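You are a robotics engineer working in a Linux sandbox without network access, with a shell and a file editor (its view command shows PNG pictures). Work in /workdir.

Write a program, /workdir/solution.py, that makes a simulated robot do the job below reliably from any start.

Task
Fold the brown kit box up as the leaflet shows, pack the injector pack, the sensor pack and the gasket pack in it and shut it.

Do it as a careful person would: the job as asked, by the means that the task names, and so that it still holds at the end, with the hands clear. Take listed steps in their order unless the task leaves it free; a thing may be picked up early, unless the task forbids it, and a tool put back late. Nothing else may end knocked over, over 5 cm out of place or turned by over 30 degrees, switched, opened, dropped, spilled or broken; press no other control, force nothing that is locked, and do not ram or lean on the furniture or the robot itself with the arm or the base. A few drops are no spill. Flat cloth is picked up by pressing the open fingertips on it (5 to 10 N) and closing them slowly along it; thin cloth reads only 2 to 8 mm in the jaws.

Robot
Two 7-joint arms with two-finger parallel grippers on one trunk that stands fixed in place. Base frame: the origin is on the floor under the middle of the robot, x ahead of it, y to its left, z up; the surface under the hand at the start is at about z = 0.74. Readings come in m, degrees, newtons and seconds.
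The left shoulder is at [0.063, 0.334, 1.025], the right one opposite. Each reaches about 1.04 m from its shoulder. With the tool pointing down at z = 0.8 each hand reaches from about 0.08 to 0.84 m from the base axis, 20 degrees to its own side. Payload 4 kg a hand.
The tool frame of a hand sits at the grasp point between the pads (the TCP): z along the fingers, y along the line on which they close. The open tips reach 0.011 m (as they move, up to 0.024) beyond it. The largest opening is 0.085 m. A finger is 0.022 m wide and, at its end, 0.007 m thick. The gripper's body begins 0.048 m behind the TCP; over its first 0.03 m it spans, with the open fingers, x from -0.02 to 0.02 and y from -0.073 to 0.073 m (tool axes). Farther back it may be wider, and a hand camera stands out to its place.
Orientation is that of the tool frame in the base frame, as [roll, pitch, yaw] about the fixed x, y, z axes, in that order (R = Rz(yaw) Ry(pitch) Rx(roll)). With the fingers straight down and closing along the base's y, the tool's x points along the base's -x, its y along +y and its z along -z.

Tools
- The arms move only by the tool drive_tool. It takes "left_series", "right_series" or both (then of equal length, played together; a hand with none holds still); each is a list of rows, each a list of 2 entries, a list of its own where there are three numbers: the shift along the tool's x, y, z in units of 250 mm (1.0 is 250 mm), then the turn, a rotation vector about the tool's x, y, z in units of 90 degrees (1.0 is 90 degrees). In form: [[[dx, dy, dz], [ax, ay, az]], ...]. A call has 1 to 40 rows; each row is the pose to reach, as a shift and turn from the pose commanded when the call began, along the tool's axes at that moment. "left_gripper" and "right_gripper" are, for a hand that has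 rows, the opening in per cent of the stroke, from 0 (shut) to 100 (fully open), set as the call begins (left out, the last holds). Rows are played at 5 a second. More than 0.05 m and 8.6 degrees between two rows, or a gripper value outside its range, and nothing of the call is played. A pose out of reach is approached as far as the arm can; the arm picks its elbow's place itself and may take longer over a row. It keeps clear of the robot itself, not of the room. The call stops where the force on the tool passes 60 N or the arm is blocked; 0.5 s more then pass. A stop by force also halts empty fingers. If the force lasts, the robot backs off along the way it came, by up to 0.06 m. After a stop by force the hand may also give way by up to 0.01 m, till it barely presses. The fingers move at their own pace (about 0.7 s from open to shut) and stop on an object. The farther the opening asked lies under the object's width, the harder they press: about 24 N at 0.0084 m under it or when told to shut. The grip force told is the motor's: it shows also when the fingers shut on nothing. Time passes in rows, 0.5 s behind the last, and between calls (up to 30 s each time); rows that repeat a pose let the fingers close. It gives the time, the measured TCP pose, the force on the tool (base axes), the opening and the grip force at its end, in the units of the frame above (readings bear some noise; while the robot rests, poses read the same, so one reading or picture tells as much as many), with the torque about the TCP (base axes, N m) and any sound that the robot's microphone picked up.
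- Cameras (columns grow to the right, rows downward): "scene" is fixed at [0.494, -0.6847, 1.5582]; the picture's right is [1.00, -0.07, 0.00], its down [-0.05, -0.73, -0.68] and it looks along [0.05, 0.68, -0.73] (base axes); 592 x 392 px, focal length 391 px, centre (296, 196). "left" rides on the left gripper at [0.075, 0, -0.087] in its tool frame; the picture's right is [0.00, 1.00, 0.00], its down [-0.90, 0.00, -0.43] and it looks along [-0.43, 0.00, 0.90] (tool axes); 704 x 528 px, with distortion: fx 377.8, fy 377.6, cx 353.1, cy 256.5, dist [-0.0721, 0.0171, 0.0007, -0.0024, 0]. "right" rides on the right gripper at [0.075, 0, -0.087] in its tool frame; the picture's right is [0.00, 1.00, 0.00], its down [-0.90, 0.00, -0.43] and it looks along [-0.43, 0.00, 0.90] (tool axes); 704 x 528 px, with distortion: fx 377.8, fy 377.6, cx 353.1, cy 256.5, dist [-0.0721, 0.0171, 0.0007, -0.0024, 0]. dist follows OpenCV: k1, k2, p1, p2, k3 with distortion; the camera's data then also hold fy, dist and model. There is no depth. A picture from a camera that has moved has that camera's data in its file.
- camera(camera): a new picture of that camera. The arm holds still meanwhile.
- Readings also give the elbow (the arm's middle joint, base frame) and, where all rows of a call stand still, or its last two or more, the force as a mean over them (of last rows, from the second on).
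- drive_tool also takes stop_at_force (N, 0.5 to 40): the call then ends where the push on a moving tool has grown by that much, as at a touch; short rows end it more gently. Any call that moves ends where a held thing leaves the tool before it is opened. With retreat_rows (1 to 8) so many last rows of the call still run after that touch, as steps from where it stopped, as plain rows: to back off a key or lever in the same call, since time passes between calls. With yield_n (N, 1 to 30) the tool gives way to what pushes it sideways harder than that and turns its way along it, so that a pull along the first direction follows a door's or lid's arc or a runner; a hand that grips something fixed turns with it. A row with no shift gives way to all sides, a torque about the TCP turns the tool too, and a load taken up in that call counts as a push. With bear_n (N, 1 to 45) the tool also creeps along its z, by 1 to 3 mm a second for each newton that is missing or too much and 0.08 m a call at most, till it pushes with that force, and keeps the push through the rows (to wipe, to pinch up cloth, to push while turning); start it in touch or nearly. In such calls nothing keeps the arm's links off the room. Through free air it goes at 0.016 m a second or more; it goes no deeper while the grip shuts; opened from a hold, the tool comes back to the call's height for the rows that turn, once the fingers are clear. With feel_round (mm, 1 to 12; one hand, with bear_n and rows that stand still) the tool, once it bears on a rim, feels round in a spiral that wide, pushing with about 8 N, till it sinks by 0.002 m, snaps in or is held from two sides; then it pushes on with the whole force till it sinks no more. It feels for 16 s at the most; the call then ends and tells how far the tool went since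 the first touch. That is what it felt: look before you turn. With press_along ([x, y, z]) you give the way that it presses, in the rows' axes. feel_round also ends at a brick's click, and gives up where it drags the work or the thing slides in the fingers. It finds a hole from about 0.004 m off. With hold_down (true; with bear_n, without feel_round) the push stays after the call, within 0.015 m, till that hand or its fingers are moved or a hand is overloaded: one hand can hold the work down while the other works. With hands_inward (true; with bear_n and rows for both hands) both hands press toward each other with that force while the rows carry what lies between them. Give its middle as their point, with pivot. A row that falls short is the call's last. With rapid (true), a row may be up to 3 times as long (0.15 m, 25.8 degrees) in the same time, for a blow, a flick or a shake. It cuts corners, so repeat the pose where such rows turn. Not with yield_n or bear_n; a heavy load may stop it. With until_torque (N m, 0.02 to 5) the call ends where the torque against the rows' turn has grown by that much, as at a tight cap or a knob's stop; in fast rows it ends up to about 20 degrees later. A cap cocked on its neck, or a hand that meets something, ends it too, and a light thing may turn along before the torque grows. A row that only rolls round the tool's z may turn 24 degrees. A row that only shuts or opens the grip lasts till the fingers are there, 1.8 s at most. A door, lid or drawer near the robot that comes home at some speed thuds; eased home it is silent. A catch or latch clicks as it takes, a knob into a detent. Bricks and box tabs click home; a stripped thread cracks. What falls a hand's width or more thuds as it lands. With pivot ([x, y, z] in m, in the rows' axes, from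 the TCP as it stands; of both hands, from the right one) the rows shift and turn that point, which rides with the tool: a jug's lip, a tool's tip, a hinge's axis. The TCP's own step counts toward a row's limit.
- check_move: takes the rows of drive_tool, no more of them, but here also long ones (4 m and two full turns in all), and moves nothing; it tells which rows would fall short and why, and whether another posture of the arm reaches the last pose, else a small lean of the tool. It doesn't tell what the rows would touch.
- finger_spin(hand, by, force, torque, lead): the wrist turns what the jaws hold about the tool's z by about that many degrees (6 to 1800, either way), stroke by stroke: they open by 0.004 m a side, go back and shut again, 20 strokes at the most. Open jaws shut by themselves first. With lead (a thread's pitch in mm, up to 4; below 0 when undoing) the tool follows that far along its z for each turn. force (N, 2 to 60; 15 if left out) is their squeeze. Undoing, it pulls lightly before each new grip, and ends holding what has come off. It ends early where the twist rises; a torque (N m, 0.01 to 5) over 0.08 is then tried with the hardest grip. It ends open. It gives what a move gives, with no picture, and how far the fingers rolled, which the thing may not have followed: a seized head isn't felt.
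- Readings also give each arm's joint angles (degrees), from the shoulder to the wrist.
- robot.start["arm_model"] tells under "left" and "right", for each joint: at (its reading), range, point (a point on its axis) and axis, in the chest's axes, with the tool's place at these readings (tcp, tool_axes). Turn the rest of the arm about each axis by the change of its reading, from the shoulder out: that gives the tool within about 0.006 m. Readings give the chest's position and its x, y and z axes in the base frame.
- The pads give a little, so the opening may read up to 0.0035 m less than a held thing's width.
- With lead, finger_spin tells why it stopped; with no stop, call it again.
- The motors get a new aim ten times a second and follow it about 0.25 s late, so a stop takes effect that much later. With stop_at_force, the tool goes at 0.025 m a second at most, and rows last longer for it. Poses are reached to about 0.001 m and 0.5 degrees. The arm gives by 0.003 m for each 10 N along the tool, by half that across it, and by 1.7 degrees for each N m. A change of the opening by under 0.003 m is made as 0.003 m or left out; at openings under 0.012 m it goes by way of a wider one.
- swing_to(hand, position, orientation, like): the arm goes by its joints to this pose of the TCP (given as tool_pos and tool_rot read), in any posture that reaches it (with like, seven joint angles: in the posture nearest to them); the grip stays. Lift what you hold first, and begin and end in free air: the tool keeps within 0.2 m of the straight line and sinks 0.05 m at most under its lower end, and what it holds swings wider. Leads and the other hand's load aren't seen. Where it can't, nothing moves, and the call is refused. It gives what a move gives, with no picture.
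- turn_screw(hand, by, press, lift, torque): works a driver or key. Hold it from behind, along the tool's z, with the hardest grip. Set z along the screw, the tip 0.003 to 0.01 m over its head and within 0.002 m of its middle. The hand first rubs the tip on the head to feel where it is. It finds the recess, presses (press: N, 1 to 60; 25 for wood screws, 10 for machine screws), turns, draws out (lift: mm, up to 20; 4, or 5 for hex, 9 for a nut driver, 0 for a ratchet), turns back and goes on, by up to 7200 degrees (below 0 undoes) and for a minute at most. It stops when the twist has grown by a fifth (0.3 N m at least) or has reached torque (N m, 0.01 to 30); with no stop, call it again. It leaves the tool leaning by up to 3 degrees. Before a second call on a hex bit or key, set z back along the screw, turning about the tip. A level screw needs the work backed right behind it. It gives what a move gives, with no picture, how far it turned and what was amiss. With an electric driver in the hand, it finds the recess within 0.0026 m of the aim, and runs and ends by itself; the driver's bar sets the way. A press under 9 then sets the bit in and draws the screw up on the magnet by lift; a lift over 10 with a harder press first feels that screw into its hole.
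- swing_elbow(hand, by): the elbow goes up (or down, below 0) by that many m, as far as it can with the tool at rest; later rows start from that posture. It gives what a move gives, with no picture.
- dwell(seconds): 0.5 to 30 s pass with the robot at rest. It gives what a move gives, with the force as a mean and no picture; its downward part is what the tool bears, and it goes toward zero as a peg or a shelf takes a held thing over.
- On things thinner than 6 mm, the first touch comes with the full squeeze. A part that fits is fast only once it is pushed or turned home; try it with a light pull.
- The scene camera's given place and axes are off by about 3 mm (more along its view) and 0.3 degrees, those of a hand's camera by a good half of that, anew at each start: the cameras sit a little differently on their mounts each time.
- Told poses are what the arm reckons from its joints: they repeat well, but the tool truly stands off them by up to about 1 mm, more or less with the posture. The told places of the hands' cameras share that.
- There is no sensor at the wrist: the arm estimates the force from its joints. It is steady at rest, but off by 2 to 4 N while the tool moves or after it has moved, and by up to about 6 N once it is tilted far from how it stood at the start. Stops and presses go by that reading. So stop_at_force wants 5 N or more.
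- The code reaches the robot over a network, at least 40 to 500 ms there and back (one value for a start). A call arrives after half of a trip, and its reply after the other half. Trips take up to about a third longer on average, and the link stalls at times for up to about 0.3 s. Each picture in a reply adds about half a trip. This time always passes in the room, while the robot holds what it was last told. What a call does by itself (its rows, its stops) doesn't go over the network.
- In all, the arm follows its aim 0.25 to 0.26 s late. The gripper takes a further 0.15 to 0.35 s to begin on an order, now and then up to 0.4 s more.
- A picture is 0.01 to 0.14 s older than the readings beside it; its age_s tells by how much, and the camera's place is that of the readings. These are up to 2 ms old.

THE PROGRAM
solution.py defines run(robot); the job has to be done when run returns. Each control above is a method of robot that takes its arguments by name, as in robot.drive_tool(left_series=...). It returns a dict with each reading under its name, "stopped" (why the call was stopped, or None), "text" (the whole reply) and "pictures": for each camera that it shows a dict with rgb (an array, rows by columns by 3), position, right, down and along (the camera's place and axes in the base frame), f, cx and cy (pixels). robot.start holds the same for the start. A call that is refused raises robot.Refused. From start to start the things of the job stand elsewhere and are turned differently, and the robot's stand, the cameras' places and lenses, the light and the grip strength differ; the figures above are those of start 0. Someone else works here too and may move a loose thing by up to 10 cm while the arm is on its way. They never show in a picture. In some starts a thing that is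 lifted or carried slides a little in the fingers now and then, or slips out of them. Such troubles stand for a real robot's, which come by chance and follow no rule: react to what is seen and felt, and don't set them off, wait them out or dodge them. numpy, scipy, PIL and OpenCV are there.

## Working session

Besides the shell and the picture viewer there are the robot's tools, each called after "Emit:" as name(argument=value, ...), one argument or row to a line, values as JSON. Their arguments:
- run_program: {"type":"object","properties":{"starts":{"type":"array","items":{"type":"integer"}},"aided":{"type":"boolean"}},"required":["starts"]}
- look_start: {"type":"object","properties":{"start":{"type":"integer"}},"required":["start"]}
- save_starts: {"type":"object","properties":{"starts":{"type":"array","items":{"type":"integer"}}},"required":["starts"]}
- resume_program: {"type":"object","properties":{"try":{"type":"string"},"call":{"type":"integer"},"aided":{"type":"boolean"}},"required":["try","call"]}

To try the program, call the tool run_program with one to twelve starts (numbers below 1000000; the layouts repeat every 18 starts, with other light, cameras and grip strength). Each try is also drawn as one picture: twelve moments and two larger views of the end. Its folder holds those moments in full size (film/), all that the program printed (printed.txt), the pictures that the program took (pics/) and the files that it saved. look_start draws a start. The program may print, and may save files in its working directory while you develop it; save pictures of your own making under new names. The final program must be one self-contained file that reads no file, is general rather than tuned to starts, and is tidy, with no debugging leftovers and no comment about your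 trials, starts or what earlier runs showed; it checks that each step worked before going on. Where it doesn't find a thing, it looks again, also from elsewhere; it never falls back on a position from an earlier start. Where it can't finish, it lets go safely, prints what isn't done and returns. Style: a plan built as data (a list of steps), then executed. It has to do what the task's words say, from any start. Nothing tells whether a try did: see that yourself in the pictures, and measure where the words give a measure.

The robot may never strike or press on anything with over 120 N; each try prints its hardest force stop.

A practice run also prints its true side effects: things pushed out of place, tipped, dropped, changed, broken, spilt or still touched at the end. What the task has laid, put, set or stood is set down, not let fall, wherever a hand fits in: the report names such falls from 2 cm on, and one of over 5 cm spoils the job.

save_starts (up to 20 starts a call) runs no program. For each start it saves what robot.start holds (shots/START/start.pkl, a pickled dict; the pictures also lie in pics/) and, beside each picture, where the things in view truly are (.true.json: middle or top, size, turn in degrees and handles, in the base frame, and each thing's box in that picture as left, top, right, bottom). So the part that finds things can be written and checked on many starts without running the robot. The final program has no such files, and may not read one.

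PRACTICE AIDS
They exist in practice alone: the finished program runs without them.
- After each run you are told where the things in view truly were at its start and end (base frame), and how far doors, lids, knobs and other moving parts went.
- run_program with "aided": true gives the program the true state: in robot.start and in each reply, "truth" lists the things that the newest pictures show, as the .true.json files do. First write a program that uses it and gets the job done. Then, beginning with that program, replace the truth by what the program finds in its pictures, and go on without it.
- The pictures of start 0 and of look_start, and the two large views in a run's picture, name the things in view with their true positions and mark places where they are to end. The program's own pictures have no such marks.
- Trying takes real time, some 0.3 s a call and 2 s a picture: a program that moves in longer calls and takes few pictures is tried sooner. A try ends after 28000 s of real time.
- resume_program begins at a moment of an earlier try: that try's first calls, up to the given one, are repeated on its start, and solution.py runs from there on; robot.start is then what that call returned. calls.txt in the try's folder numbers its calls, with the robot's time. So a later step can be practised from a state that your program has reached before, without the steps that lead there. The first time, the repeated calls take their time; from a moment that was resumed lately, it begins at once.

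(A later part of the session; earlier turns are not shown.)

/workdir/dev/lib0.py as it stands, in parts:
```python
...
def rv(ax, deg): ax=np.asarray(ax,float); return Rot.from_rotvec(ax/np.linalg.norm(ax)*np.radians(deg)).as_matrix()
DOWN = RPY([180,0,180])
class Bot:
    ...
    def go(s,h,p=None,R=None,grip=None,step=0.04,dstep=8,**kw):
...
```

Emit:
run_program(
  starts=[0],
  aided=true,
)

```text
start 0: the program ran to its end; ended at 18 s after 12 calls; force stops 0; side effects: none; picture: runs/002_start0/film.png
truly, at the start (base frame, m): brown kit box middle [0.599, 0.087, 0.741], turned 169.0 degrees; injector pack middle [0.742, 0.354, 0.753], turned 3.0 degrees; brown kit box inside top [0.599, 0.085, 0.743], turned 169.0 degrees; sensor pack middle [0.564, 0.455, 0.753], turned 111.0 degrees; gasket pack middle [0.533, -0.337, 0.75], turned -41.0 degrees; brown kit box right back ear middle [0.453, 0.0, 0.741], turned to 0.0 degrees (shut 90.0, open 0.0); brown kit box right lid wing middle [0.442, -0.112, 0.741], turned to 0.0 degrees (shut 90.0, open 0.0); brown kit box back wall middle [0.578, -0.025, 0.741], turned to -0.0 degrees (shut 90.0, open 0.0); brown kit box lid middle [0.558, -0.131, 0.741], turned to 0.0 degrees (shut 90.0, open 0.0); brown kit box right side middle [0.474, 0.111, 0.741], turned to 0.0 degrees (shut 90.0, open 0.0); brown kit box lid flap middle [0.539, -0.232, 0.741], turned to 0.0 degrees (shut 90.0, open 0.0); brown kit box right front ear middle [0.495, 0.221, 0.741], turned to -0.0 degrees (shut 90.0, open 0.0); brown kit box inner wall middle [0.632, 0.256, 0.741], turned to -0.0 degrees (shut 90.0, open 0.0); brown kit box wall top middle [0.626, 0.227, 0.741], turned to -0.0 degrees (shut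 90.0, open 0.0); brown kit box left lid wing middle [0.673, -0.156, 0.741], turned to 0.0 degrees (shut 90.0, open 0.0); brown kit box front wall middle [0.621, 0.198, 0.741], turned to -0.0 degrees (shut 90.0, open 0.0)
truly, at the end (base frame, m): brown kit box middle [0.599, 0.087, 0.741], turned 169.0 degrees; injector pack middle [0.742, 0.354, 0.753], turned 3.0 degrees; brown kit box inside top [0.599, 0.085, 0.743], turned 169.0 degrees; sensor pack middle [0.564, 0.455, 0.753], turned 111.0 degrees; gasket pack middle [0.533, -0.337, 0.75], turned -41.0 degrees; brown kit box right front ear middle [0.495, 0.221, 0.741], turned to -0.0 degrees (shut 90.0, open 0.0); brown kit box right side middle [0.474, 0.111, 0.741], turned to 0.0 degrees (shut 90.0, open 0.0); brown kit box front wall middle [0.621, 0.198, 0.741], turned to -0.0 degrees (shut 90.0, open 0.0); brown kit box wall top middle [0.626, 0.227, 0.741], turned to -0.0 degrees (shut 90.0, open 0.0); brown kit box inner wall middle [0.632, 0.256, 0.741], turned to -0.0 degrees (shut 90.0, open 0.0); brown kit box right back ear middle [0.453, 0.0, 0.741], turned to 0.0 degrees (shut 90.0, open 0.0); brown kit box left front ear middle [0.746, 0.173, 0.741], turned to -0.0 degrees (shut 90.0, open 0.0); brown kit box back wall middle [0.578, -0.025, 0.741], turned to -0.0 degrees (shut 90.0, open 0.0); brown kit box left side middle [0.725, 0.062, 0.741], turned to 0.0 degrees (shut 90.0, open 0.0); brown kit box lid flap middle [0.539, -0.232, 0.741], turned to 0.0 degrees (shut 90.0, open 0.0); brown kit box lid middle [0.558, -0.131, 0.741], turned to 0.0 degrees (shut 90.0, open 0.0)
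truly, parts that move: brown kit box right back ear turns from 90 (shut) to 0 (open) degrees: 0 at the start, 0 to 0 on the way, 0 at the end; brown kit box right lid wing turns from 90 (shut) to 0 (open) degrees: 0 at the start, 0 to 0 on the way, 0 at the end; brown kit box back wall turns from 90 (shut) to 0 (open) degrees: -0 at the start, -0 to -0 on the way, -0 at the end; brown kit box lid turns from 90 (shut) to 0 (open) degrees: 0 at the start, 0 to 0 on the way, 0 at the end; brown kit box right side turns from 90 (shut) to 0 (open) degrees: 0 at the start, 0 to 0 on the way, 0 at the end; brown kit box lid flap turns from 90 (shut) to 0 (open) degrees: 0 at the start, 0 to 0 on the way, 0 at the end; brown kit box right front ear turns from 90 (shut) to 0 (open) degrees: -0 at the start, -0 to -0 on the way, -0 at the end; brown kit box inner wall turns from 90 (shut) to 0 (open) degrees: -0 at the start, -0 to -0 on the way, -0 at the end
r pack', 'centre': [0.564, 0.455, 0.753], 'size': [0.065, 0.048, 0.026], 'yaw': 111.0, 'tilt': 0, 'foot_top_z': [0.74, 0.766]}
{'name': 'gasket pack', 'centre': [0.533, -0.337, 0.75], 'size': [0.075, 0.052, 0.02], 'yaw': -41.0, 'tilt': 0, 'foot_top_z': [0.74, 0.76]}
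{'name': 'brown kit box right front ear', 'centre': [0.495, 0.221, 0.741], 'handles': [[0.503, 0.243, 0.741]], 'moves': 'turns', 'axis': [0.98, -0.19, 0.0], 'pivot': [0.489, 0.192, 0.741], 'now': -0.0, 'shut_open': [90.0, 0.0]}
{'name': 'brown kit box right side', 'centre': [0.474, 0.111, 0.741], 'moves': 'turns', 'axis': [0.19, 0.98, 0.0], 'pivot': [0.5, 0.106, 0.741], 'now': 0.0, 'shut_open': [90.0, 0.0]}
{'name': 'brown kit box front wall', 'centre': [0.621, 0.198, 0.741], 'moves': 'turns', 'axis': [0.98, -0.19, 0.0], 'pivot': [0.616, 0.172, 0.741], 'now': -0.0, 'shut_open': [90.0, 0.0]}
{'name': 'brown kit box wall top', 'centre': [0.626, 0.227, 0.741], 'moves': 'turns', 'axis': [0.98, -0.19, 0.0], 'pivot': [0.626, 0.224, 0.741], 'now': -0.0, 'shut_open': [90.0, 0.0]}
{'name': 'brown kit box inner wall', 'centre': [0.632, 0.256, 0.741], 'handles': [[0.635, 0.274, 0.741]], 'moves': 'turns', 'axis': [0.98, -0.19, 0.0], 'pivot': [0.627, 0.23, 0.741], 'now': -0.0, 'shut_open': [90.0, 0.0]}
{'name': 'brown kit box right back ear', 'centre': [0.453, 0.0, 0.741], 'handles': [[0.453, -0.023, 0.741]], 'moves': 'turns', 'axis': [-0.98, 0.19, 0.0], 'pivot': [0.457, 0.029, 0.741], 'now': 0.0, 'shut_open': [90.0, 0.0]}
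{'name': 'brown kit box left front ear', 'centre': [0.746, 0.173, 0.741], 'handles': [[0.74, 0.197, 0.741]], 'moves': 'turns', 'axis': [0.98, -0.19, 0.0], 'pivot': [0.742, 0.144, 0.741], 'now': -0.0, 'shut_open': [90.0, 0.0]}
{'name': 'brown kit box back wall', 'centre': [0.578, -0.025, 0.741], 'moves': 'turns', 'axis': [-0.98, 0.19, 0.0], 'pivot': [0.583, 0.001, 0.741], 'now': -0.0, 'shut_open': [90.0, 0.0]}
{'name': 'brown kit box left side', 'centre': [0.725, 0.062, 0.741], 'moves': 'turns', 'axis': [-0.19, -0.98, 0.0], 'pivot': [0.699, 0.067, 0.741], 'now': 0.0, 'shut_open': [90.0, 0.0]}
{'name': 'brown kit box lid flap', 'centre': [0.539, -0.232, 0.741], 'handles': [[0.536, -0.247, 0.741]], 'moves': 'turns', 'axis': [-0.98, 0.19, 0.0], 'pivot': [0.543, -0.211, 0.741], 'now': 0.0, 'shut_open': [90.0, 0.0]}
{'name': 'brown kit box lid', 'centre': [0.558, -0.131, 0.741], 'moves': 'turns', 'axis': [-0.98, 0.19, 0.0], 'pivot': [0.573, -0.051, 0.741], 'now': 0.0, 'shut_open': [90.0, 0.0]}
```

```bash
cd /workdir; ls -R runs/002_start0; cat runs/002_start0/calls.txt; cut -c1-600 runs/002_start0/printed.txt | head -80
```

```text
runs/002_start0:
calls.txt
film
film.png
pics
printed.txt
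solution.py

runs/002_start0/film:
00_0s.png
01_0s.png
02_5s.png
03_5s.png
04_11s.png
05_11s.png
06_12s.png
07_12s.png
08_18s.png
09_18s.png
10_18s.png
11_18s.png

runs/002_start0/pics:
000_left.json
000_left.png
000_right.json
000_right.png
000_scene.json
000_scene.png
004_left.json
004_left.png
006_left.json
006_left.png
009_left.json
009_left.png
010_scene.json
010_scene.png
012_left.json
012_left.png
015_left.json
015_left.png
1 2.6 s drive_tool
2 5.2 s drive_tool
3 5.5 s camera
4 7.8 s drive_tool
5 8.1 s camera
6 11.1 s drive_tool
7 11.3 s camera
8 11.8 s camera
9 14.9 s drive_tool
10 15.2 s camera
11 17.7 s drive_tool
12 18.0 s camera
['stopped', 'text', 'time', 'left_tool_pos', 'left_tool_rot', 'left_wrist_force', 'left_moment', 'left_finger_gap', 'left_finger_force', 'left_joint angles', 'left_elbow', 'right_tool_pos', 'right_tool_rot', 'right_wrist_force', 'right_moment', 'right_finger_gap', 'right_finger_force', 'right_joint angles', 'right_elbow', 'chest position', 'chest axes', 'truth', 'pictures', 'arm_model']
{'name': 'brown kit box', 'centre': [0.599, 0.087, 0.741], 'size': [0.203, 0.173, 0.003], 'yaw': 169.0, 'tilt': 0, 'foot_top_z': [0.74, 0.743]}
{'name': 'injector pack', 'centre': [0.742, 0.354, 0.753], 'size': [0.09, 0.04, 0.027], 'yaw': 3.0, 'tilt': 0, 'foot_top_z': [0.74, 0.767]}
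{'name': 'brown kit box inside', 'top': [0.599, 0.085, 0.743], 'size': [0.176, 0.136], 'yaw': 169.0}
{'name': 'sensor pack', 'centre': [0.564, 0.455, 0.753], 'size': [0.065, 0.048, 0.026], 'yaw': 111.0, 'tilt': 0, 'foot_top_z': [0.74, 0.766]}
{'name': 'gasket pack', 'centre': [0.533, -0.337, 0.75], 'size': [0.075, 0.052, 0.02], 'yaw': -41.0, 'tilt': 0, 'foot_top_z': [0.74, 0.76]}
{'name': 'brown kit box right back ear', 'centre': [0.453, 0.0, 0.741], 'handles': [[0.453, -0.023, 0.741]], 'moves': 'turns', 'axis': [-0.98, 0.19, 0.0], 'pivot': [0.457, 0.029, 0.741], 'now': 0.0, 'shut_open': [90.0, 0.0]}
{'name': 'brown kit box right lid wing', 'centre': [0.442, -0.112, 0.741], 'handles': [[0.423, -0.121, 0.741]], 'moves': 'turns', 'axis': [0.19, 0.98, 0.0], 'pivot': [0.463, -0.113, 0.741], 'now': 0.0, 'shut_open': [90.0, 0.0]}
{'name': 'brown kit box back wall', 'centre': [0.578, -0.025, 0.741], 'moves': 'turns', 'axis': [-0.98, 0.19, 0.0], 'pivot': [0.583, 0.001, 0.741], 'now': -0.0, 'shut_open': [90.0, 0.0]}
{'name': 'brown kit box lid', 'centre': [0.558, -0.131, 0.741], 'moves': 'turns', 'axis': [-0.98, 0.19, 0.0], 'pivot': [0.573, -0.051, 0.741], 'now': 0.0, 'shut_open': [90.0, 0.0]}
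{'name': 'brown kit box right side', 'centre': [0.474, 0.111, 0.741], 'moves': 'turns', 'axis': [0.19, 0.98, 0.0], 'pivot': [0.5, 0.106, 0.741], 'now': 0.0, 'shut_open': [90.0, 0.0]}
{'name': 'brown kit box lid flap', 'centre': [0.539, -0.232, 0.741], 'handles': [[0.536, -0.247, 0.741]], 'moves': 'turns', 'axis': [-0.98, 0.19, 0.0], 'pivot': [0.543, -0.211, 0.741], 'now': 0.0, 'shut_open': [90.0, 0.0]}
{'name': 'brown kit box right front ear', 'centre': [0.495, 0.221, 0.741], 'handles': [[0.503, 0.243, 0.741]], 'moves': 'turns', 'axis': [0.98, -0.19, 0.0], 'pivot': [0.489, 0.192, 0.741], 'now': -0.0, 'shut_open': [90.0, 0.0]}
{'name': 'brown kit box inner wall', 'centre': [0.632, 0.256, 0.741], 'handles': [[0.635, 0.274, 0.741]], 'moves': 'turns', 'axis': [0.98, -0.19, 0.0], 'pivot': [0.627, 0.23, 0.741], 'now': -0.0, 'shut_open': [90.0, 0.0]}
{'name': 'brown kit box wall top', 'centre': [0.626, 0.227, 0.741], 'moves': 'turns', 'axis': [0.98, -0.19, 0.0], 'pivot': [0.626, 0.224, 0.741], 'now': -0.0, 'shut_open': [90.0, 0.0]}
{'name': 'brown kit box left lid wing', 'centre': [0.673, -0.156, 0.741], 'handles': [[0.687, -0.172, 0.741]], 'moves': 'turns', 'axis': [-0.19, -0.98, 0.0], 'pivot': [0.653, -0.149, 0.741], 'now': 0.0, 'shut_open': [90.0, 0.0]}
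{'name': 'brown kit box front wall', 'centre': [0.621, 0.198, 0.741], 'moves': 'turns', 'axis': [0.98, -0.19, 0.0], 'pivot': [0.616, 0.172, 0.741], 'now': -0.0, 'shut_open': [90.0, 0.0]}
['Refused', '__class__', '__delattr__', '__dict__', '__dir__', '__doc__', '__eq__', '__firstlineno__', '__format__', '__ge__', '__getattr__', '__getattribute__', '__getstate__', '__gt__', '__hash__', '__init__', '__init_subclass__', '__le__', '__lt__', '__module__', '__ne__', '__new__', '__reduce__', '__reduce_ex__', '__repr__', '__setattr__', '__sizeof__', '__static_attributes__', '__str__', '__subclasshook__', '__weakref__', '_answer', '_n', 'start']
time: 2.6
left_tool_pos: [0.5077, 0.3316, 1.0495]
left_tool_rot: [180.0, 0.1, 180.0]
left_wrist_force: [0.7, -0.7, 1.8]
left_moment: [0.1, 0.08, -0.04]
left_finger_gap: 0.0853
left_finger_force: 0.0
left_joint angles: [39.8, 27.8, 64.3, 83.7, -25.0, 84.0, -155.5]
left_elbow: [0.22, 0.2081, 1.394]
right_tool_pos: [0.5494, -0.2491, 1.0502]
right_tool_rot: [180.0, 0.0, 180.0]
right_wrist_force: [1.5, -0.1, 0.0]
right_moment: [0.04, 0.21, -0.16]
right_finger_gap: 0.0853
right_finger_force: 0.0
right_joint angles: [-1.7, 27.4, -18.6, 71.4, 8.5, 82.5, 164.0]
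right_elbow: [0.2511, -0.3421, 1.3991]
right joints allow a turn about the tool's z of: [360.0, -50.0]
chest position: [-0.0, -0.0001, 1.0246]
chest axes: [[1.0, 0.0, 0.0], [0.0, 1.0, 0.0], [0.0, 0.0, 1.0]]
dict_keys(['stopped', 'text', 'time', 'left_tool_pos', 'left_tool_rot', 'left_wrist_force', 'left_moment', 'left_finger_gap', 'left_finger_force', 'left_joint angles', 'left_elbow', 'right_tool_pos', 'right_tool_rot', 'right_wrist_force', 'right_moment', 'right_finger_gap', 'right_finger_force', 'right_joint angles', 'right_elbow', "right joints allow a turn about the tool's z of", 'chest position', 'chest axes', 'truth', 'pictures']) dict_keys([])
time: 5.2
left_tool_pos: [0.6199, 0.0499, 0.9295]
left_tool_rot: [173.6, 29.3, 167.3]
left_wrist_force: [0.3, 0.5, 2.8]
left_moment: [-0.24, 0.2, -0.03]
left_finger_gap: 0.0853
left_finger_force: 0.2
left_joint angles: [70.7, 46.8, 64.4, 92.2, -46.3, 40.1, -165.0]
left_elbow: [0.1709, 0.0399, 1.309]
right_tool_pos: [0.5495, -0.2493, 1.05]
right_tool_rot: [180.0, 0.0, 180.0]
right_wrist_force: [1.6, -0.8, -0.2]
right_moment: [0.11, 0.24, -0.18]
right_finger_gap: 0.0853
right_finger_force: 0.0
right_joint angles: [-1.8, 27.4, -18.6, 71.4, 8.5, 82.5, 164.0]
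right_elbow: [0.2511, -0.3421, 1.3991]
left joints allow a turn about the tool's z of: [360.0, -20.0]
chest position: [-0.0, -0.0001, 1.0246]
chest axes: [[1.0, 0.0, 0.0], [0.0, 1.0, 0.0], [0.0, 0.0, 1.0]]
taken
taken
taken
taken
taken
taken
{'name': 'brown kit box', 'centre': [0.599, 0.087, 0.741], 'size': [0.203, 0.173, 0.003], 'yaw': 169.0, 'tilt': 0, 'foot_top_z': [0.74, 0.743]}
{'name': 'injector pack', 'centre': [0.742, 0.354, 0.753], 'size': [0.09, 0.04, 0.027], 'yaw': 3.0, 'tilt': 0, 'foot_top_z': [0.74, 0.767]}
{'name': 'brown kit box inside', 'top': [0.599, 0.085, 0.743], 'size': [0.176, 0.136], 'yaw': 169.0}
{'name': 'sensor pack', 'centre': [0.564, 0.455, 0.753], 'size': [0.065, 0.048, 0.026], 'yaw': 111.0, 'tilt': 0, 'foot_top_z': [0.74, 0.766]}
{'name': 'gasket pack', 'centre': [0.533, -0.337, 0.75], 'size': [0.075, 0.052, 0.02], 'yaw': -41.0, 'tilt': 0, 'foot_top_z': [0.74, 0.76]}
{'name': 'brown kit box right front ear', 'centre': [0.495, 0.221, 0.741], 'handles': [[0.503, 0.243, 0.741]], 'moves': 'turns', 'axis': [0.98, -0.19, 0.0], 'pivot': [0.489, 0.192, 0.741], 'now': -0.0, 'shut_open': [90.0, 0.0]}
{'name': 'brown kit box right side', 'centre': [0.474, 0.111, 0.741], 'moves': 'turns', 'axis': [0.19, 0.98, 0.0], 'pivot': [0.5, 0.106, 0.741], 'now': 0.0, 'shut_open': [90.0, 0.0]}
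{'name': 'brown kit box front wall', 'centre': [0.621, 0.198, 0.741], 'moves': 'turns', 'axis': [0.98, -0.19, 0.0], 'pivot': [0.616, 0.172, 0.741], 'now': -0.0, 'shut_open': [90.0, 0.0]}
{'name': 'brown kit box wall top', 'centre': [0.626, 0.227, 0.741], 'moves': 'turns', 'axis': [0.98, -0.19, 0.0], 'pivot': [0.626, 0.224, 0.741], 'now': -0.0, 'shut_open': [90.0, 0.0]}
{'name': 'brown kit box inner wall', 'centre': [0.632, 0.256, 0.741], 'handles': [[0.635, 0.274, 0.741]], 'moves': 'turns', 'axis': [0.98, -0.19, 0.0], 'pivot': [0.627, 0.23, 0.741], 'now': -0.0, 'shut_open': [90.0, 0.0]}
{'name': 'brown kit box right back ear', 'centre': [0.453, 0.0, 0.741], 'handles': [[0.453, -0.023, 0.741]], 'moves': 'turns', 'axis': [-0.98, 0.19, 0.0], 'pivot': [0.457, 0.029, 0.741], 'now': 0.0, 'shut_open': [90.0, 0.0]}
{'name': 'brown kit box left front ear', 'centre': [0.746, 0.173, 0.741], 'handles': [[0.74, 0.197, 0.741]], 'moves': 'turns', 'axis': [0.98, -0.19, 0.0], 'pivot': [0.742, 0.144, 0.741], 'now': -0.0, 'shut_open': [90.0, 0.0]}
{'name': 'brown kit box back wall', 'centre': [0.578, -0.025, 0.741], 'moves': 'turns', 'axis': [-0.98, 0.19, 0.0], 'pivot': [0.583, 0.001, 0.741], 'now': -0.0, 'shut_open': [90.0, 0.0]}
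{'name': 'brown kit box left side', 'centre': [0.725, 0.062, 0.741], 'moves': 'turns', 'axis': [-0.19, -0.98, 0.0], 'pivot': [0.699, 0.067, 0.741], 'now': 0.0, 'shut_open': [90.0, 0.0]}
{'name': 'brown kit box lid flap', 'centre': [0.539, -0.232, 0.741], 'handles': [[0.536, -0.247, 0.741]], 'moves': 'turns', 'axis': [-0.98, 0.19, 0.0], 'pivot': [0.543, -0.211, 0.741], 'now': 0.0, 'shut_open': [90.0, 0.0]}
```

View /workdir/runs/002_start0/film.png

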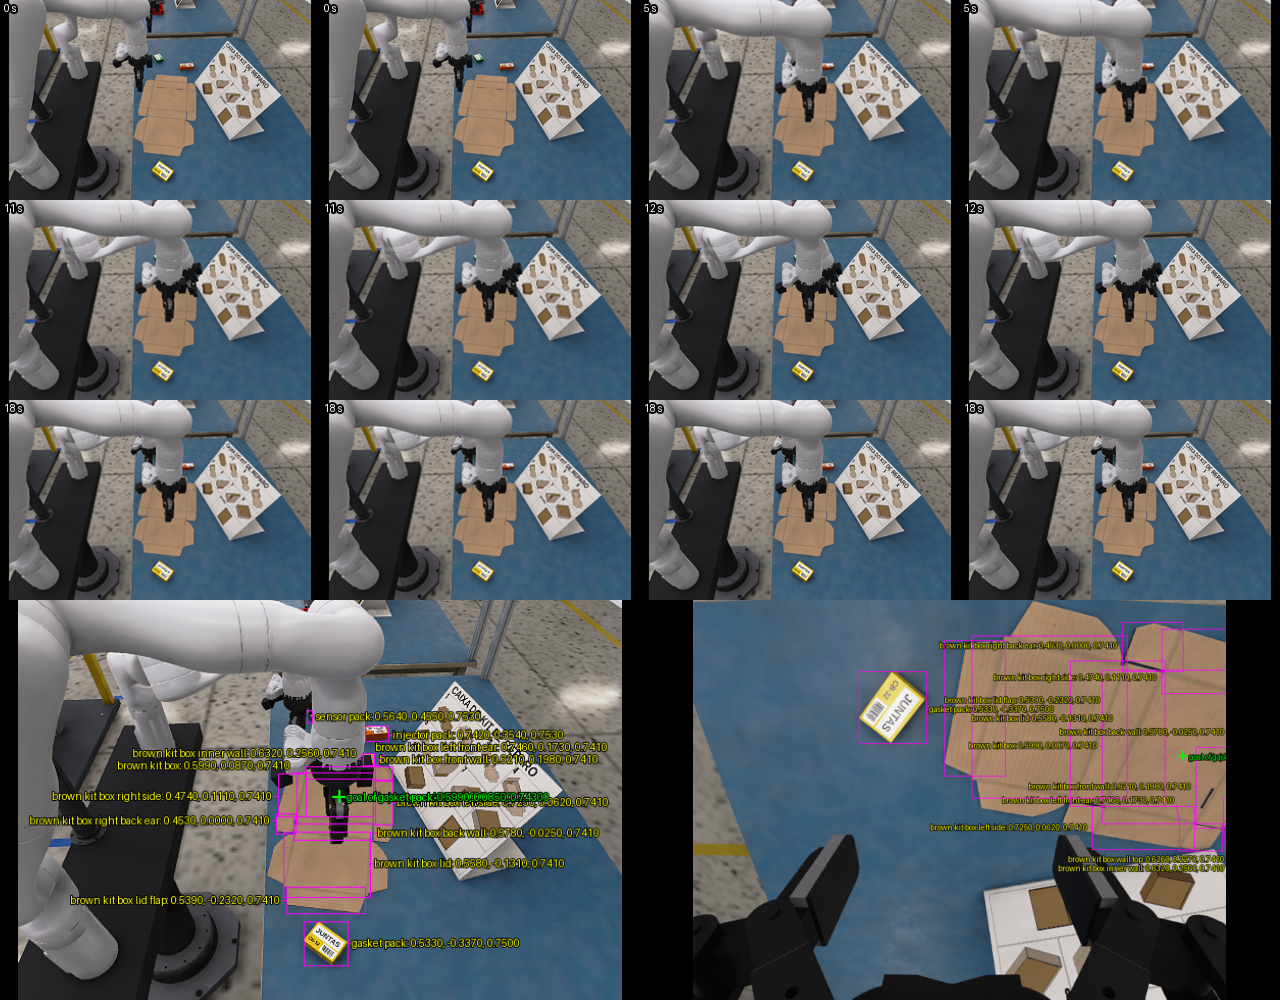

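```bash
cd /workdir; python3 -c "
import cv2,numpy as np
ims=[cv2.imread(f'runs/002_start0/pics/{n}_left.png')[::-1,::-1] for n in ['004','006','009','012']]
cv2.imwrite('/tmp/a.png',np.vstack([np.hstack(ims[:2]),np.hstack(ims[2:])]))
"
```

```text
(no output)
```

View /tmp/a.png

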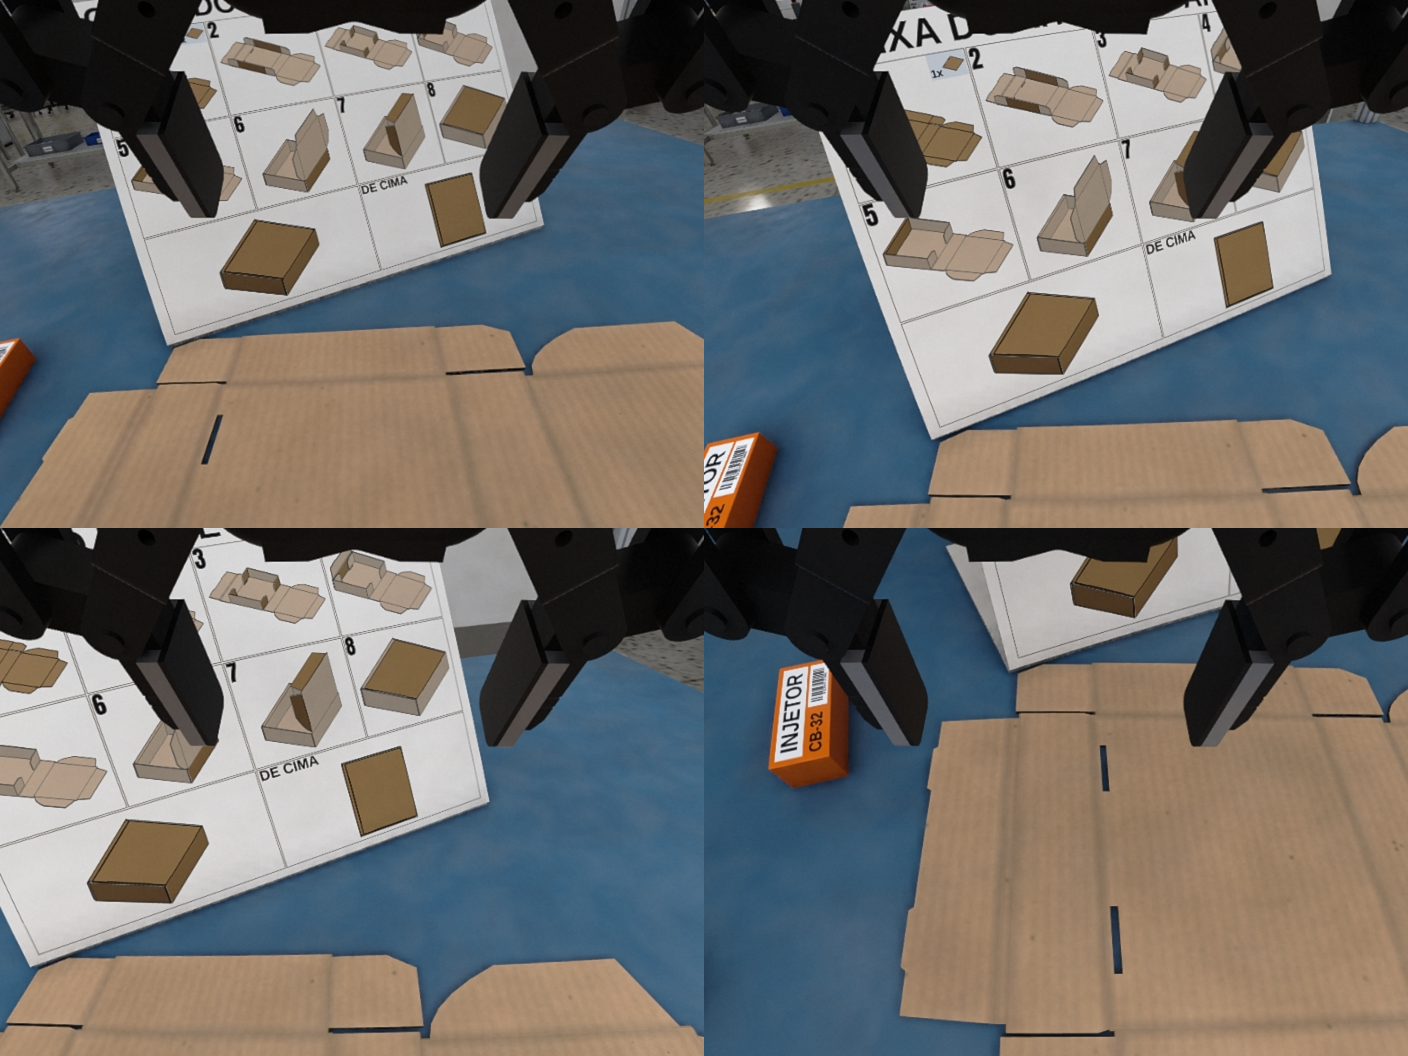

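```bash
cd /workdir; cat dev/lib0.py - > solution.py <<'EOF'
def run(robot):
    b=Bot(robot)
    r=b.go('right',[0.50,-0.35,1.05])
    Rl=rv([0,0,1],-30)@rv([0,1,0],-30)@DOWN
    for p in ([0.86,0.10,0.99],[0.81,0.0,0.99],[0.78,0.13,0.92],[0.73,0.02,0.92]):
        r=b.go('left',p,Rl)
        r=robot.camera(camera='left')
    Rl=rv([0,0,1],-11)@rv([0,1,0],25)@DOWN
    for p in ([0.56,0.20,0.88],[0.66,0.18,0.88],[0.63,0.0,0.88],[0.53,0.02,0.88],[0.50,-0.14,0.88],[0.60,-0.16,0.88]):
        r=b.go('left',p,Rl)
        r=robot.camera(camera='left')
    r=b.go('left',[0.55,0.1,1.0],DOWN)
    r=b.go('right',[0.55,-0.12,1.0],rv([1,0,0],70)@DOWN)
    r=robot.camera(camera='right')
    r=robot.camera(camera='scene')
EOF
```

```text
(no output)
```

Emit:
run_program(
  starts=[0],
)

```text
start 0: the program ran to its end; ended at 34 s after 25 calls; force stops 0; side effects: none; picture: runs/003_start0/film.png
truly, at the start (base frame, m): brown kit box middle [0.599, 0.087, 0.741], turned 169.0 degrees; injector pack middle [0.742, 0.354, 0.753], turned 3.0 degrees; brown kit box inside top [0.599, 0.085, 0.743], turned 169.0 degrees; sensor pack middle [0.564, 0.455, 0.753], turned 111.0 degrees; gasket pack middle [0.533, -0.337, 0.75], turned -41.0 degrees; brown kit box right back ear middle [0.453, 0.0, 0.741], turned to 0.0 degrees (shut 90.0, open 0.0); brown kit box right lid wing middle [0.442, -0.112, 0.741], turned to 0.0 degrees (shut 90.0, open 0.0); brown kit box back wall middle [0.578, -0.025, 0.741], turned to -0.0 degrees (shut 90.0, open 0.0); brown kit box lid middle [0.558, -0.131, 0.741], turned to 0.0 degrees (shut 90.0, open 0.0); brown kit box right side middle [0.474, 0.111, 0.741], turned to 0.0 degrees (shut 90.0, open 0.0); brown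 kit box lid flap middle [0.539, -0.232, 0.741], turned to 0.0 degrees (shut 90.0, open 0.0); brown kit box right front ear middle [0.495, 0.221, 0.741], turned to -0.0 degrees (shut 90.0, open 0.0); brown kit box inner wall middle [0.632, 0.256, 0.741], turned to -0.0 degrees (shut 90.0, open 0.0); brown kit box wall top middle [0.626, 0.227, 0.741], turned to -0.0 degrees (shut 90.0, open 0.0); brown kit box left lid wing middle [0.673, -0.156, 0.741], turned to 0.0 degrees (shut 90.0, open 0.0); brown kit box front wall middle [0.621, 0.198, 0.741], turned to -0.0 degrees (shut 90.0, open 0.0)
truly, at the end (base frame, m): brown kit box middle [0.599, 0.087, 0.741], turned 169.0 degrees; injector pack middle [0.742, 0.354, 0.753], turned 3.0 degrees; brown kit box inside top [0.599, 0.085, 0.743], turned 169.0 degrees; sensor pack middle [0.564, 0.455, 0.753], turned 111.0 degrees; gasket pack middle [0.533, -0.337, 0.75], turned -41.0 degrees; brown kit box lid middle [0.558, -0.131, 0.741], turned to 0.0 degrees (shut 90.0, open 0.0); brown kit box right front ear middle [0.495, 0.221, 0.741], turned to -0.0 degrees (shut 90.0, open 0.0); brown kit box back wall middle [0.578, -0.025, 0.741], turned to -0.0 degrees (shut 90.0, open 0.0); brown kit box right lid wing middle [0.442, -0.112, 0.741], turned to 0.0 degrees (shut 90.0, open 0.0); brown kit box lid flap middle [0.539, -0.232, 0.741], turned to 0.0 degrees (shut 90.0, open 0.0); brown kit box left lid wing middle [0.673, -0.156, 0.741], turned to 0.0 degrees (shut 90.0, open 0.0); brown kit box right back ear middle [0.453, 0.0, 0.741], turned to 0.0 degrees (shut 90.0, open 0.0); brown kit box inner wall middle [0.632, 0.256, 0.741], turned to -0.0 degrees (shut 90.0, open 0.0); brown kit box wall top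 middle [0.626, 0.227, 0.741], turned to -0.0 degrees (shut 90.0, open 0.0); brown kit box right side middle [0.474, 0.111, 0.741], turned to 0.0 degrees (shut 90.0, open 0.0); brown kit box front wall middle [0.621, 0.198, 0.741], turned to -0.0 degrees (shut 90.0, open 0.0)
truly, parts that move: brown kit box right back ear turns from 90 (shut) to 0 (open) degrees: 0 at the start, 0 to 0 on the way, 0 at the end; brown kit box right lid wing turns from 90 (shut) to 0 (open) degrees: 0 at the start, 0 to 0 on the way, 0 at the end; brown kit box back wall turns from 90 (shut) to 0 (open) degrees: -0 at the start, -0 to -0 on the way, -0 at the end; brown kit box lid turns from 90 (shut) to 0 (open) degrees: 0 at the start, 0 to 0 on the way, 0 at the end; brown kit box right side turns from 90 (shut) to 0 (open) degrees: 0 at the start, 0 to 0 on the way, 0 at the end; brown kit box lid flap turns from 90 (shut) to 0 (open) degrees: 0 at the start, 0 to 0 on the way, 0 at the end; brown kit box right front ear turns from 90 (shut) to 0 (open) degrees: -0 at the start, -0 to -0 on the way, -0 at the end; brown kit box inner wall turns from 90 (shut) to 0 (open) degrees: -0 at the start, -0 to -0 on the way, -0 at the end
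```

```bash
cd /workdir; ls runs/003_start0/pics/*.png; python3 -c "
import cv2,numpy as np,glob
fs=sorted(glob.glob('runs/003_start0/pics/*_left.png'))[1:]
ims=[cv2.imread(f)[::-1,::-1] for f in fs[:4]]
cv2.imwrite('/tmp/a.png',np.vstack([np.hstack(ims[:2]),np.hstack(ims[2:])]))
"
cat > dev/ortho.py <<'EOF'
import cv2,json,numpy as np,glob,sys
def load(f):
    c=json.load(open(f.replace('.png','.json'))); c['rgb']=cv2.imread(f)[:,:,::-1]
    return c
def project(c,P):
    d=P-np.array(c['position']); x=d@np.array(c['right']); y=d@np.array(c['down']); z=d@np.array(c['along'])
    z=np.where(z>1e-3,z,np.nan); x=x/z;y=y/z
    if 'dist' in c:
        k1,k2,p1,p2,k3=c['dist']; r2=x*x+y*y; k=1+k1*r2+k2*r2**2+k3*r2**3
        x,y=x*k+2*p1*x*y+p2*(r2+2*x*x), y*k+p1*(r2+2*y*y)+2*p2*x*y
    return np.stack([c['f']*x+c['cx'],c.get('fy',c['f'])*y+c['cy']],-1)
def ortho(c,o,yaw,ur,vr,res,z):
    # u: along blank x axis, v: along blank y axis
    a=np.radians(yaw); ex=np.array([np.cos(a),np.sin(a),0]); ey=np.array([-np.sin(a),np.cos(a),0])
    U,V=np.meshgrid(np.arange(ur[0],ur[1],res),np.arange(vr[0],vr[1],res),indexing='ij')
    P=np.array([o[0],o[1],z])+U[...,None]*ex+V[...,None]*ey
    uv=np.nan_to_num(project(c,P),nan=-9).astype(np.float32)
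    return cv2.remap(np.ascontiguousarray(c['rgb']),uv[...,0],uv[...,1],cv2.INTER_CUBIC)
EOF
python3 -c "
import sys; sys.path.insert(0,'dev')
from ortho import *
fs=sorted(glob.glob('runs/003_start0/pics/*_left.png'))[5:]
acc=0;w=0
for f in fs:
    c=load(f); 
    m=np.ones(c['rgb'].shape[:2],np.float32); m[300:]=0
    m=cv2.distanceTransform(np.pad(m,1).astype(np.uint8),cv2.DIST_L2,3)[1:-1,1:-1]
    o=ortho(c,[0.599,0.087],-11,(-0.17,0.17),(-0.38,0.22),0.0004,0.743).astype(float)
    c['rgb']=m
    ww=np.clip(ortho(c,[0.599,0.087],-11,(-0.17,0.17),(-0.38,0.22),0.0004,0.743),0,None).astype(float)**4
    acc=acc+o*ww[...,None]; w=w+ww
im=(acc/(w[...,None]+1e-9)).astype(np.uint8)
cv2.imwrite('/tmp/o.png',im[:,:,::-1]); print(im.shape)
"
```

```text
runs/003_start0/pics/000_left.png
runs/003_start0/pics/000_right.png
runs/003_start0/pics/000_scene.png
runs/003_start0/pics/004_left.png
runs/003_start0/pics/006_left.png
runs/003_start0/pics/008_left.png
runs/003_start0/pics/011_left.png
runs/003_start0/pics/013_left.png
runs/003_start0/pics/016_left.png
runs/003_start0/pics/018_left.png
runs/003_start0/pics/020_left.png
runs/003_start0/pics/023_left.png
runs/003_start0/pics/025_left.png
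runs/003_start0/pics/029_right.png
runs/003_start0/pics/030_scene.png
(850, 1500, 3)
```

View /tmp/a.png

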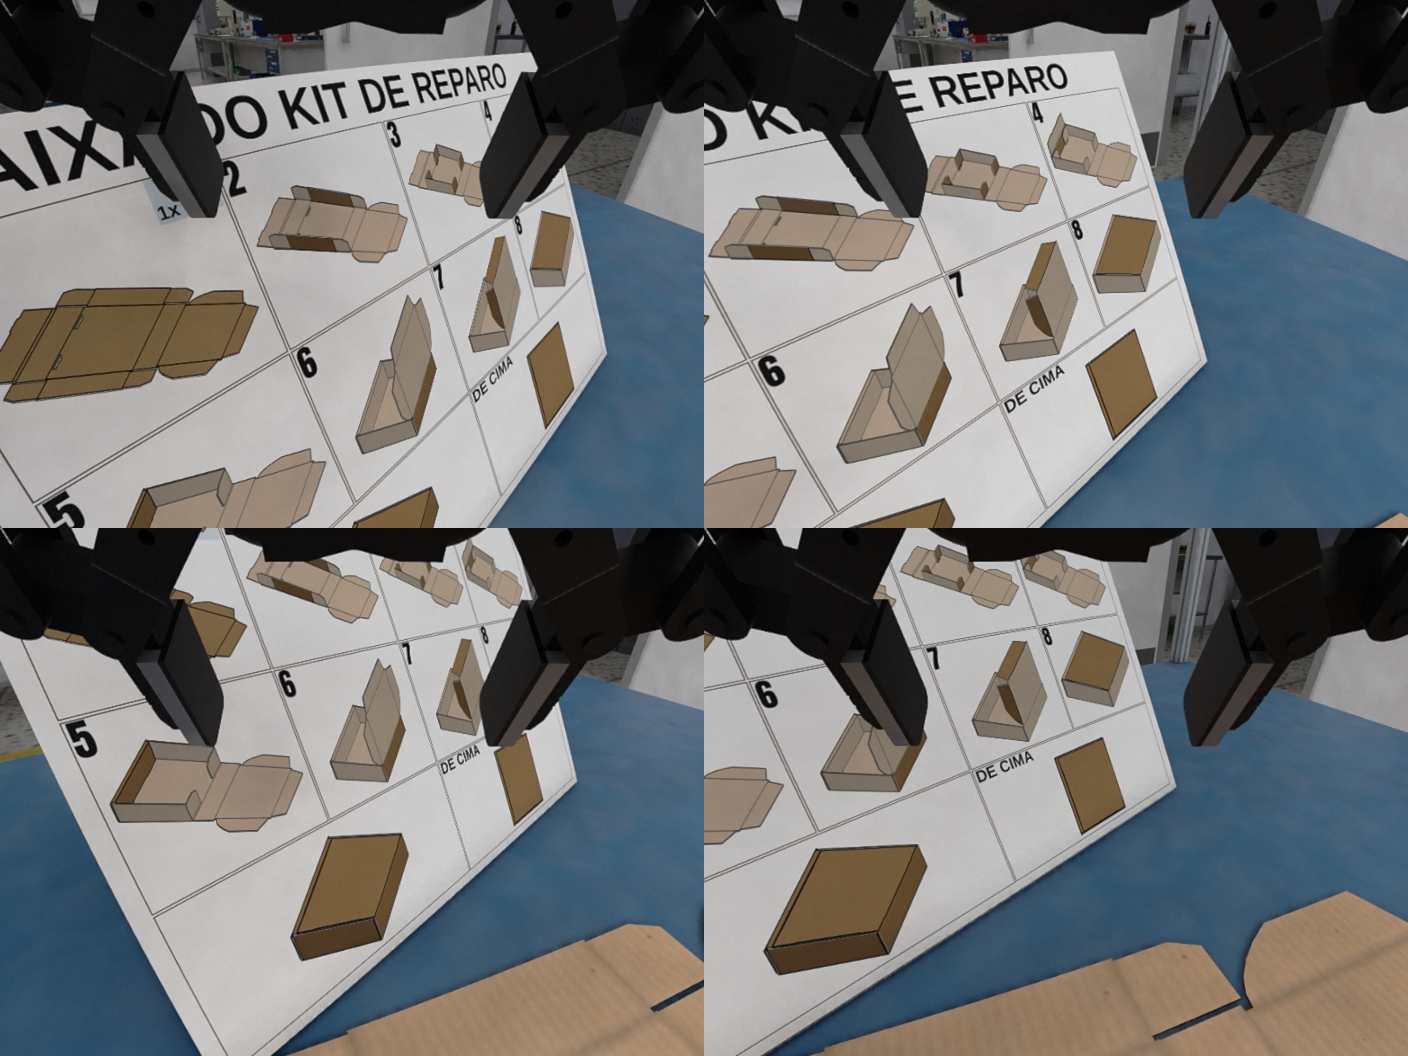

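View /tmp/o.png

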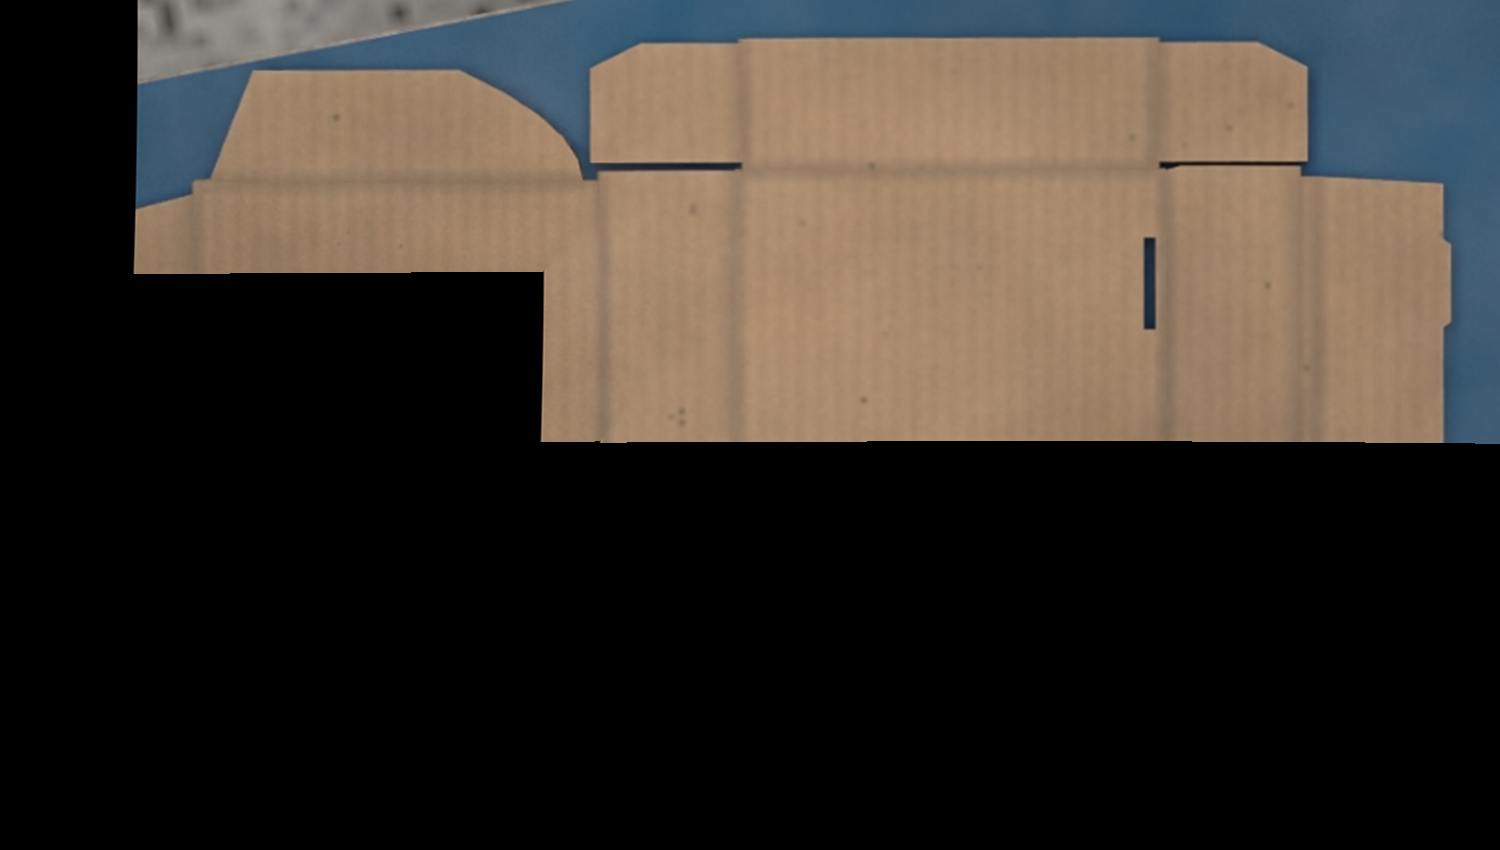

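```bash
cd /workdir; python3 -c "
import sys; sys.path.insert(0,'dev')
from ortho import *
fs=sorted(glob.glob('runs/003_start0/pics/*_left.png'))[5:]+['runs/003_start0/pics/000_right.png','runs/003_start0/pics/000_left.png']+sorted(glob.glob('runs/002_start0/pics/*_left.png'))[1:]
acc=0;w=0
for i,f in enumerate(fs):
    c=load(f); 
    m=np.ones(c['rgb'].shape[:2],np.float32); m[300:,:235]=0; m[300:,470:]=0; m[485:]=0
    m=cv2.distanceTransform(np.pad(m,1).astype(np.uint8),cv2.DIST_L2,3)[1:-1,1:-1]
    o=ortho(c,[0.599,0.087],-11,(-0.17,0.17),(-0.38,0.22),0.0004,0.743).astype(float)
    c['rgb']=np.minimum(m,30)*(1 if i<6 else 0.2)
    ww=np.clip(ortho(c,[0.599,0.087],-11,(-0.17,0.17),(-0.38,0.22),0.0004,0.743),0,None).astype(float)**4
    acc=acc+o*ww[...,None]; w=w+ww
im=(acc/(w[...,None]+1e-9)).astype(np.uint8)
im=np.ascontiguousarray(im[:,:,::-1])
for k in range(-38,22,2):
    x=int(round((k/100+0.38)/0.0004)); cv2.line(im,(x,0),(x,8),(0,255,255)); cv2.putText(im,str(k*10),(x-12,20),0,0.35,(0,255,255))
for k in range(-16,17,2):
    y=int(round((k/100+0.17)/0.0004)); cv2.line(im,(0,y),(8,y),(0,255,255)); cv2.putText(im,str(k*10),(10,y+4),0,0.35,(0,255,255))
cv2.imwrite('/tmp/o.png',im); print(im.shape)
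"
```

```text
(850, 1500, 3)
```

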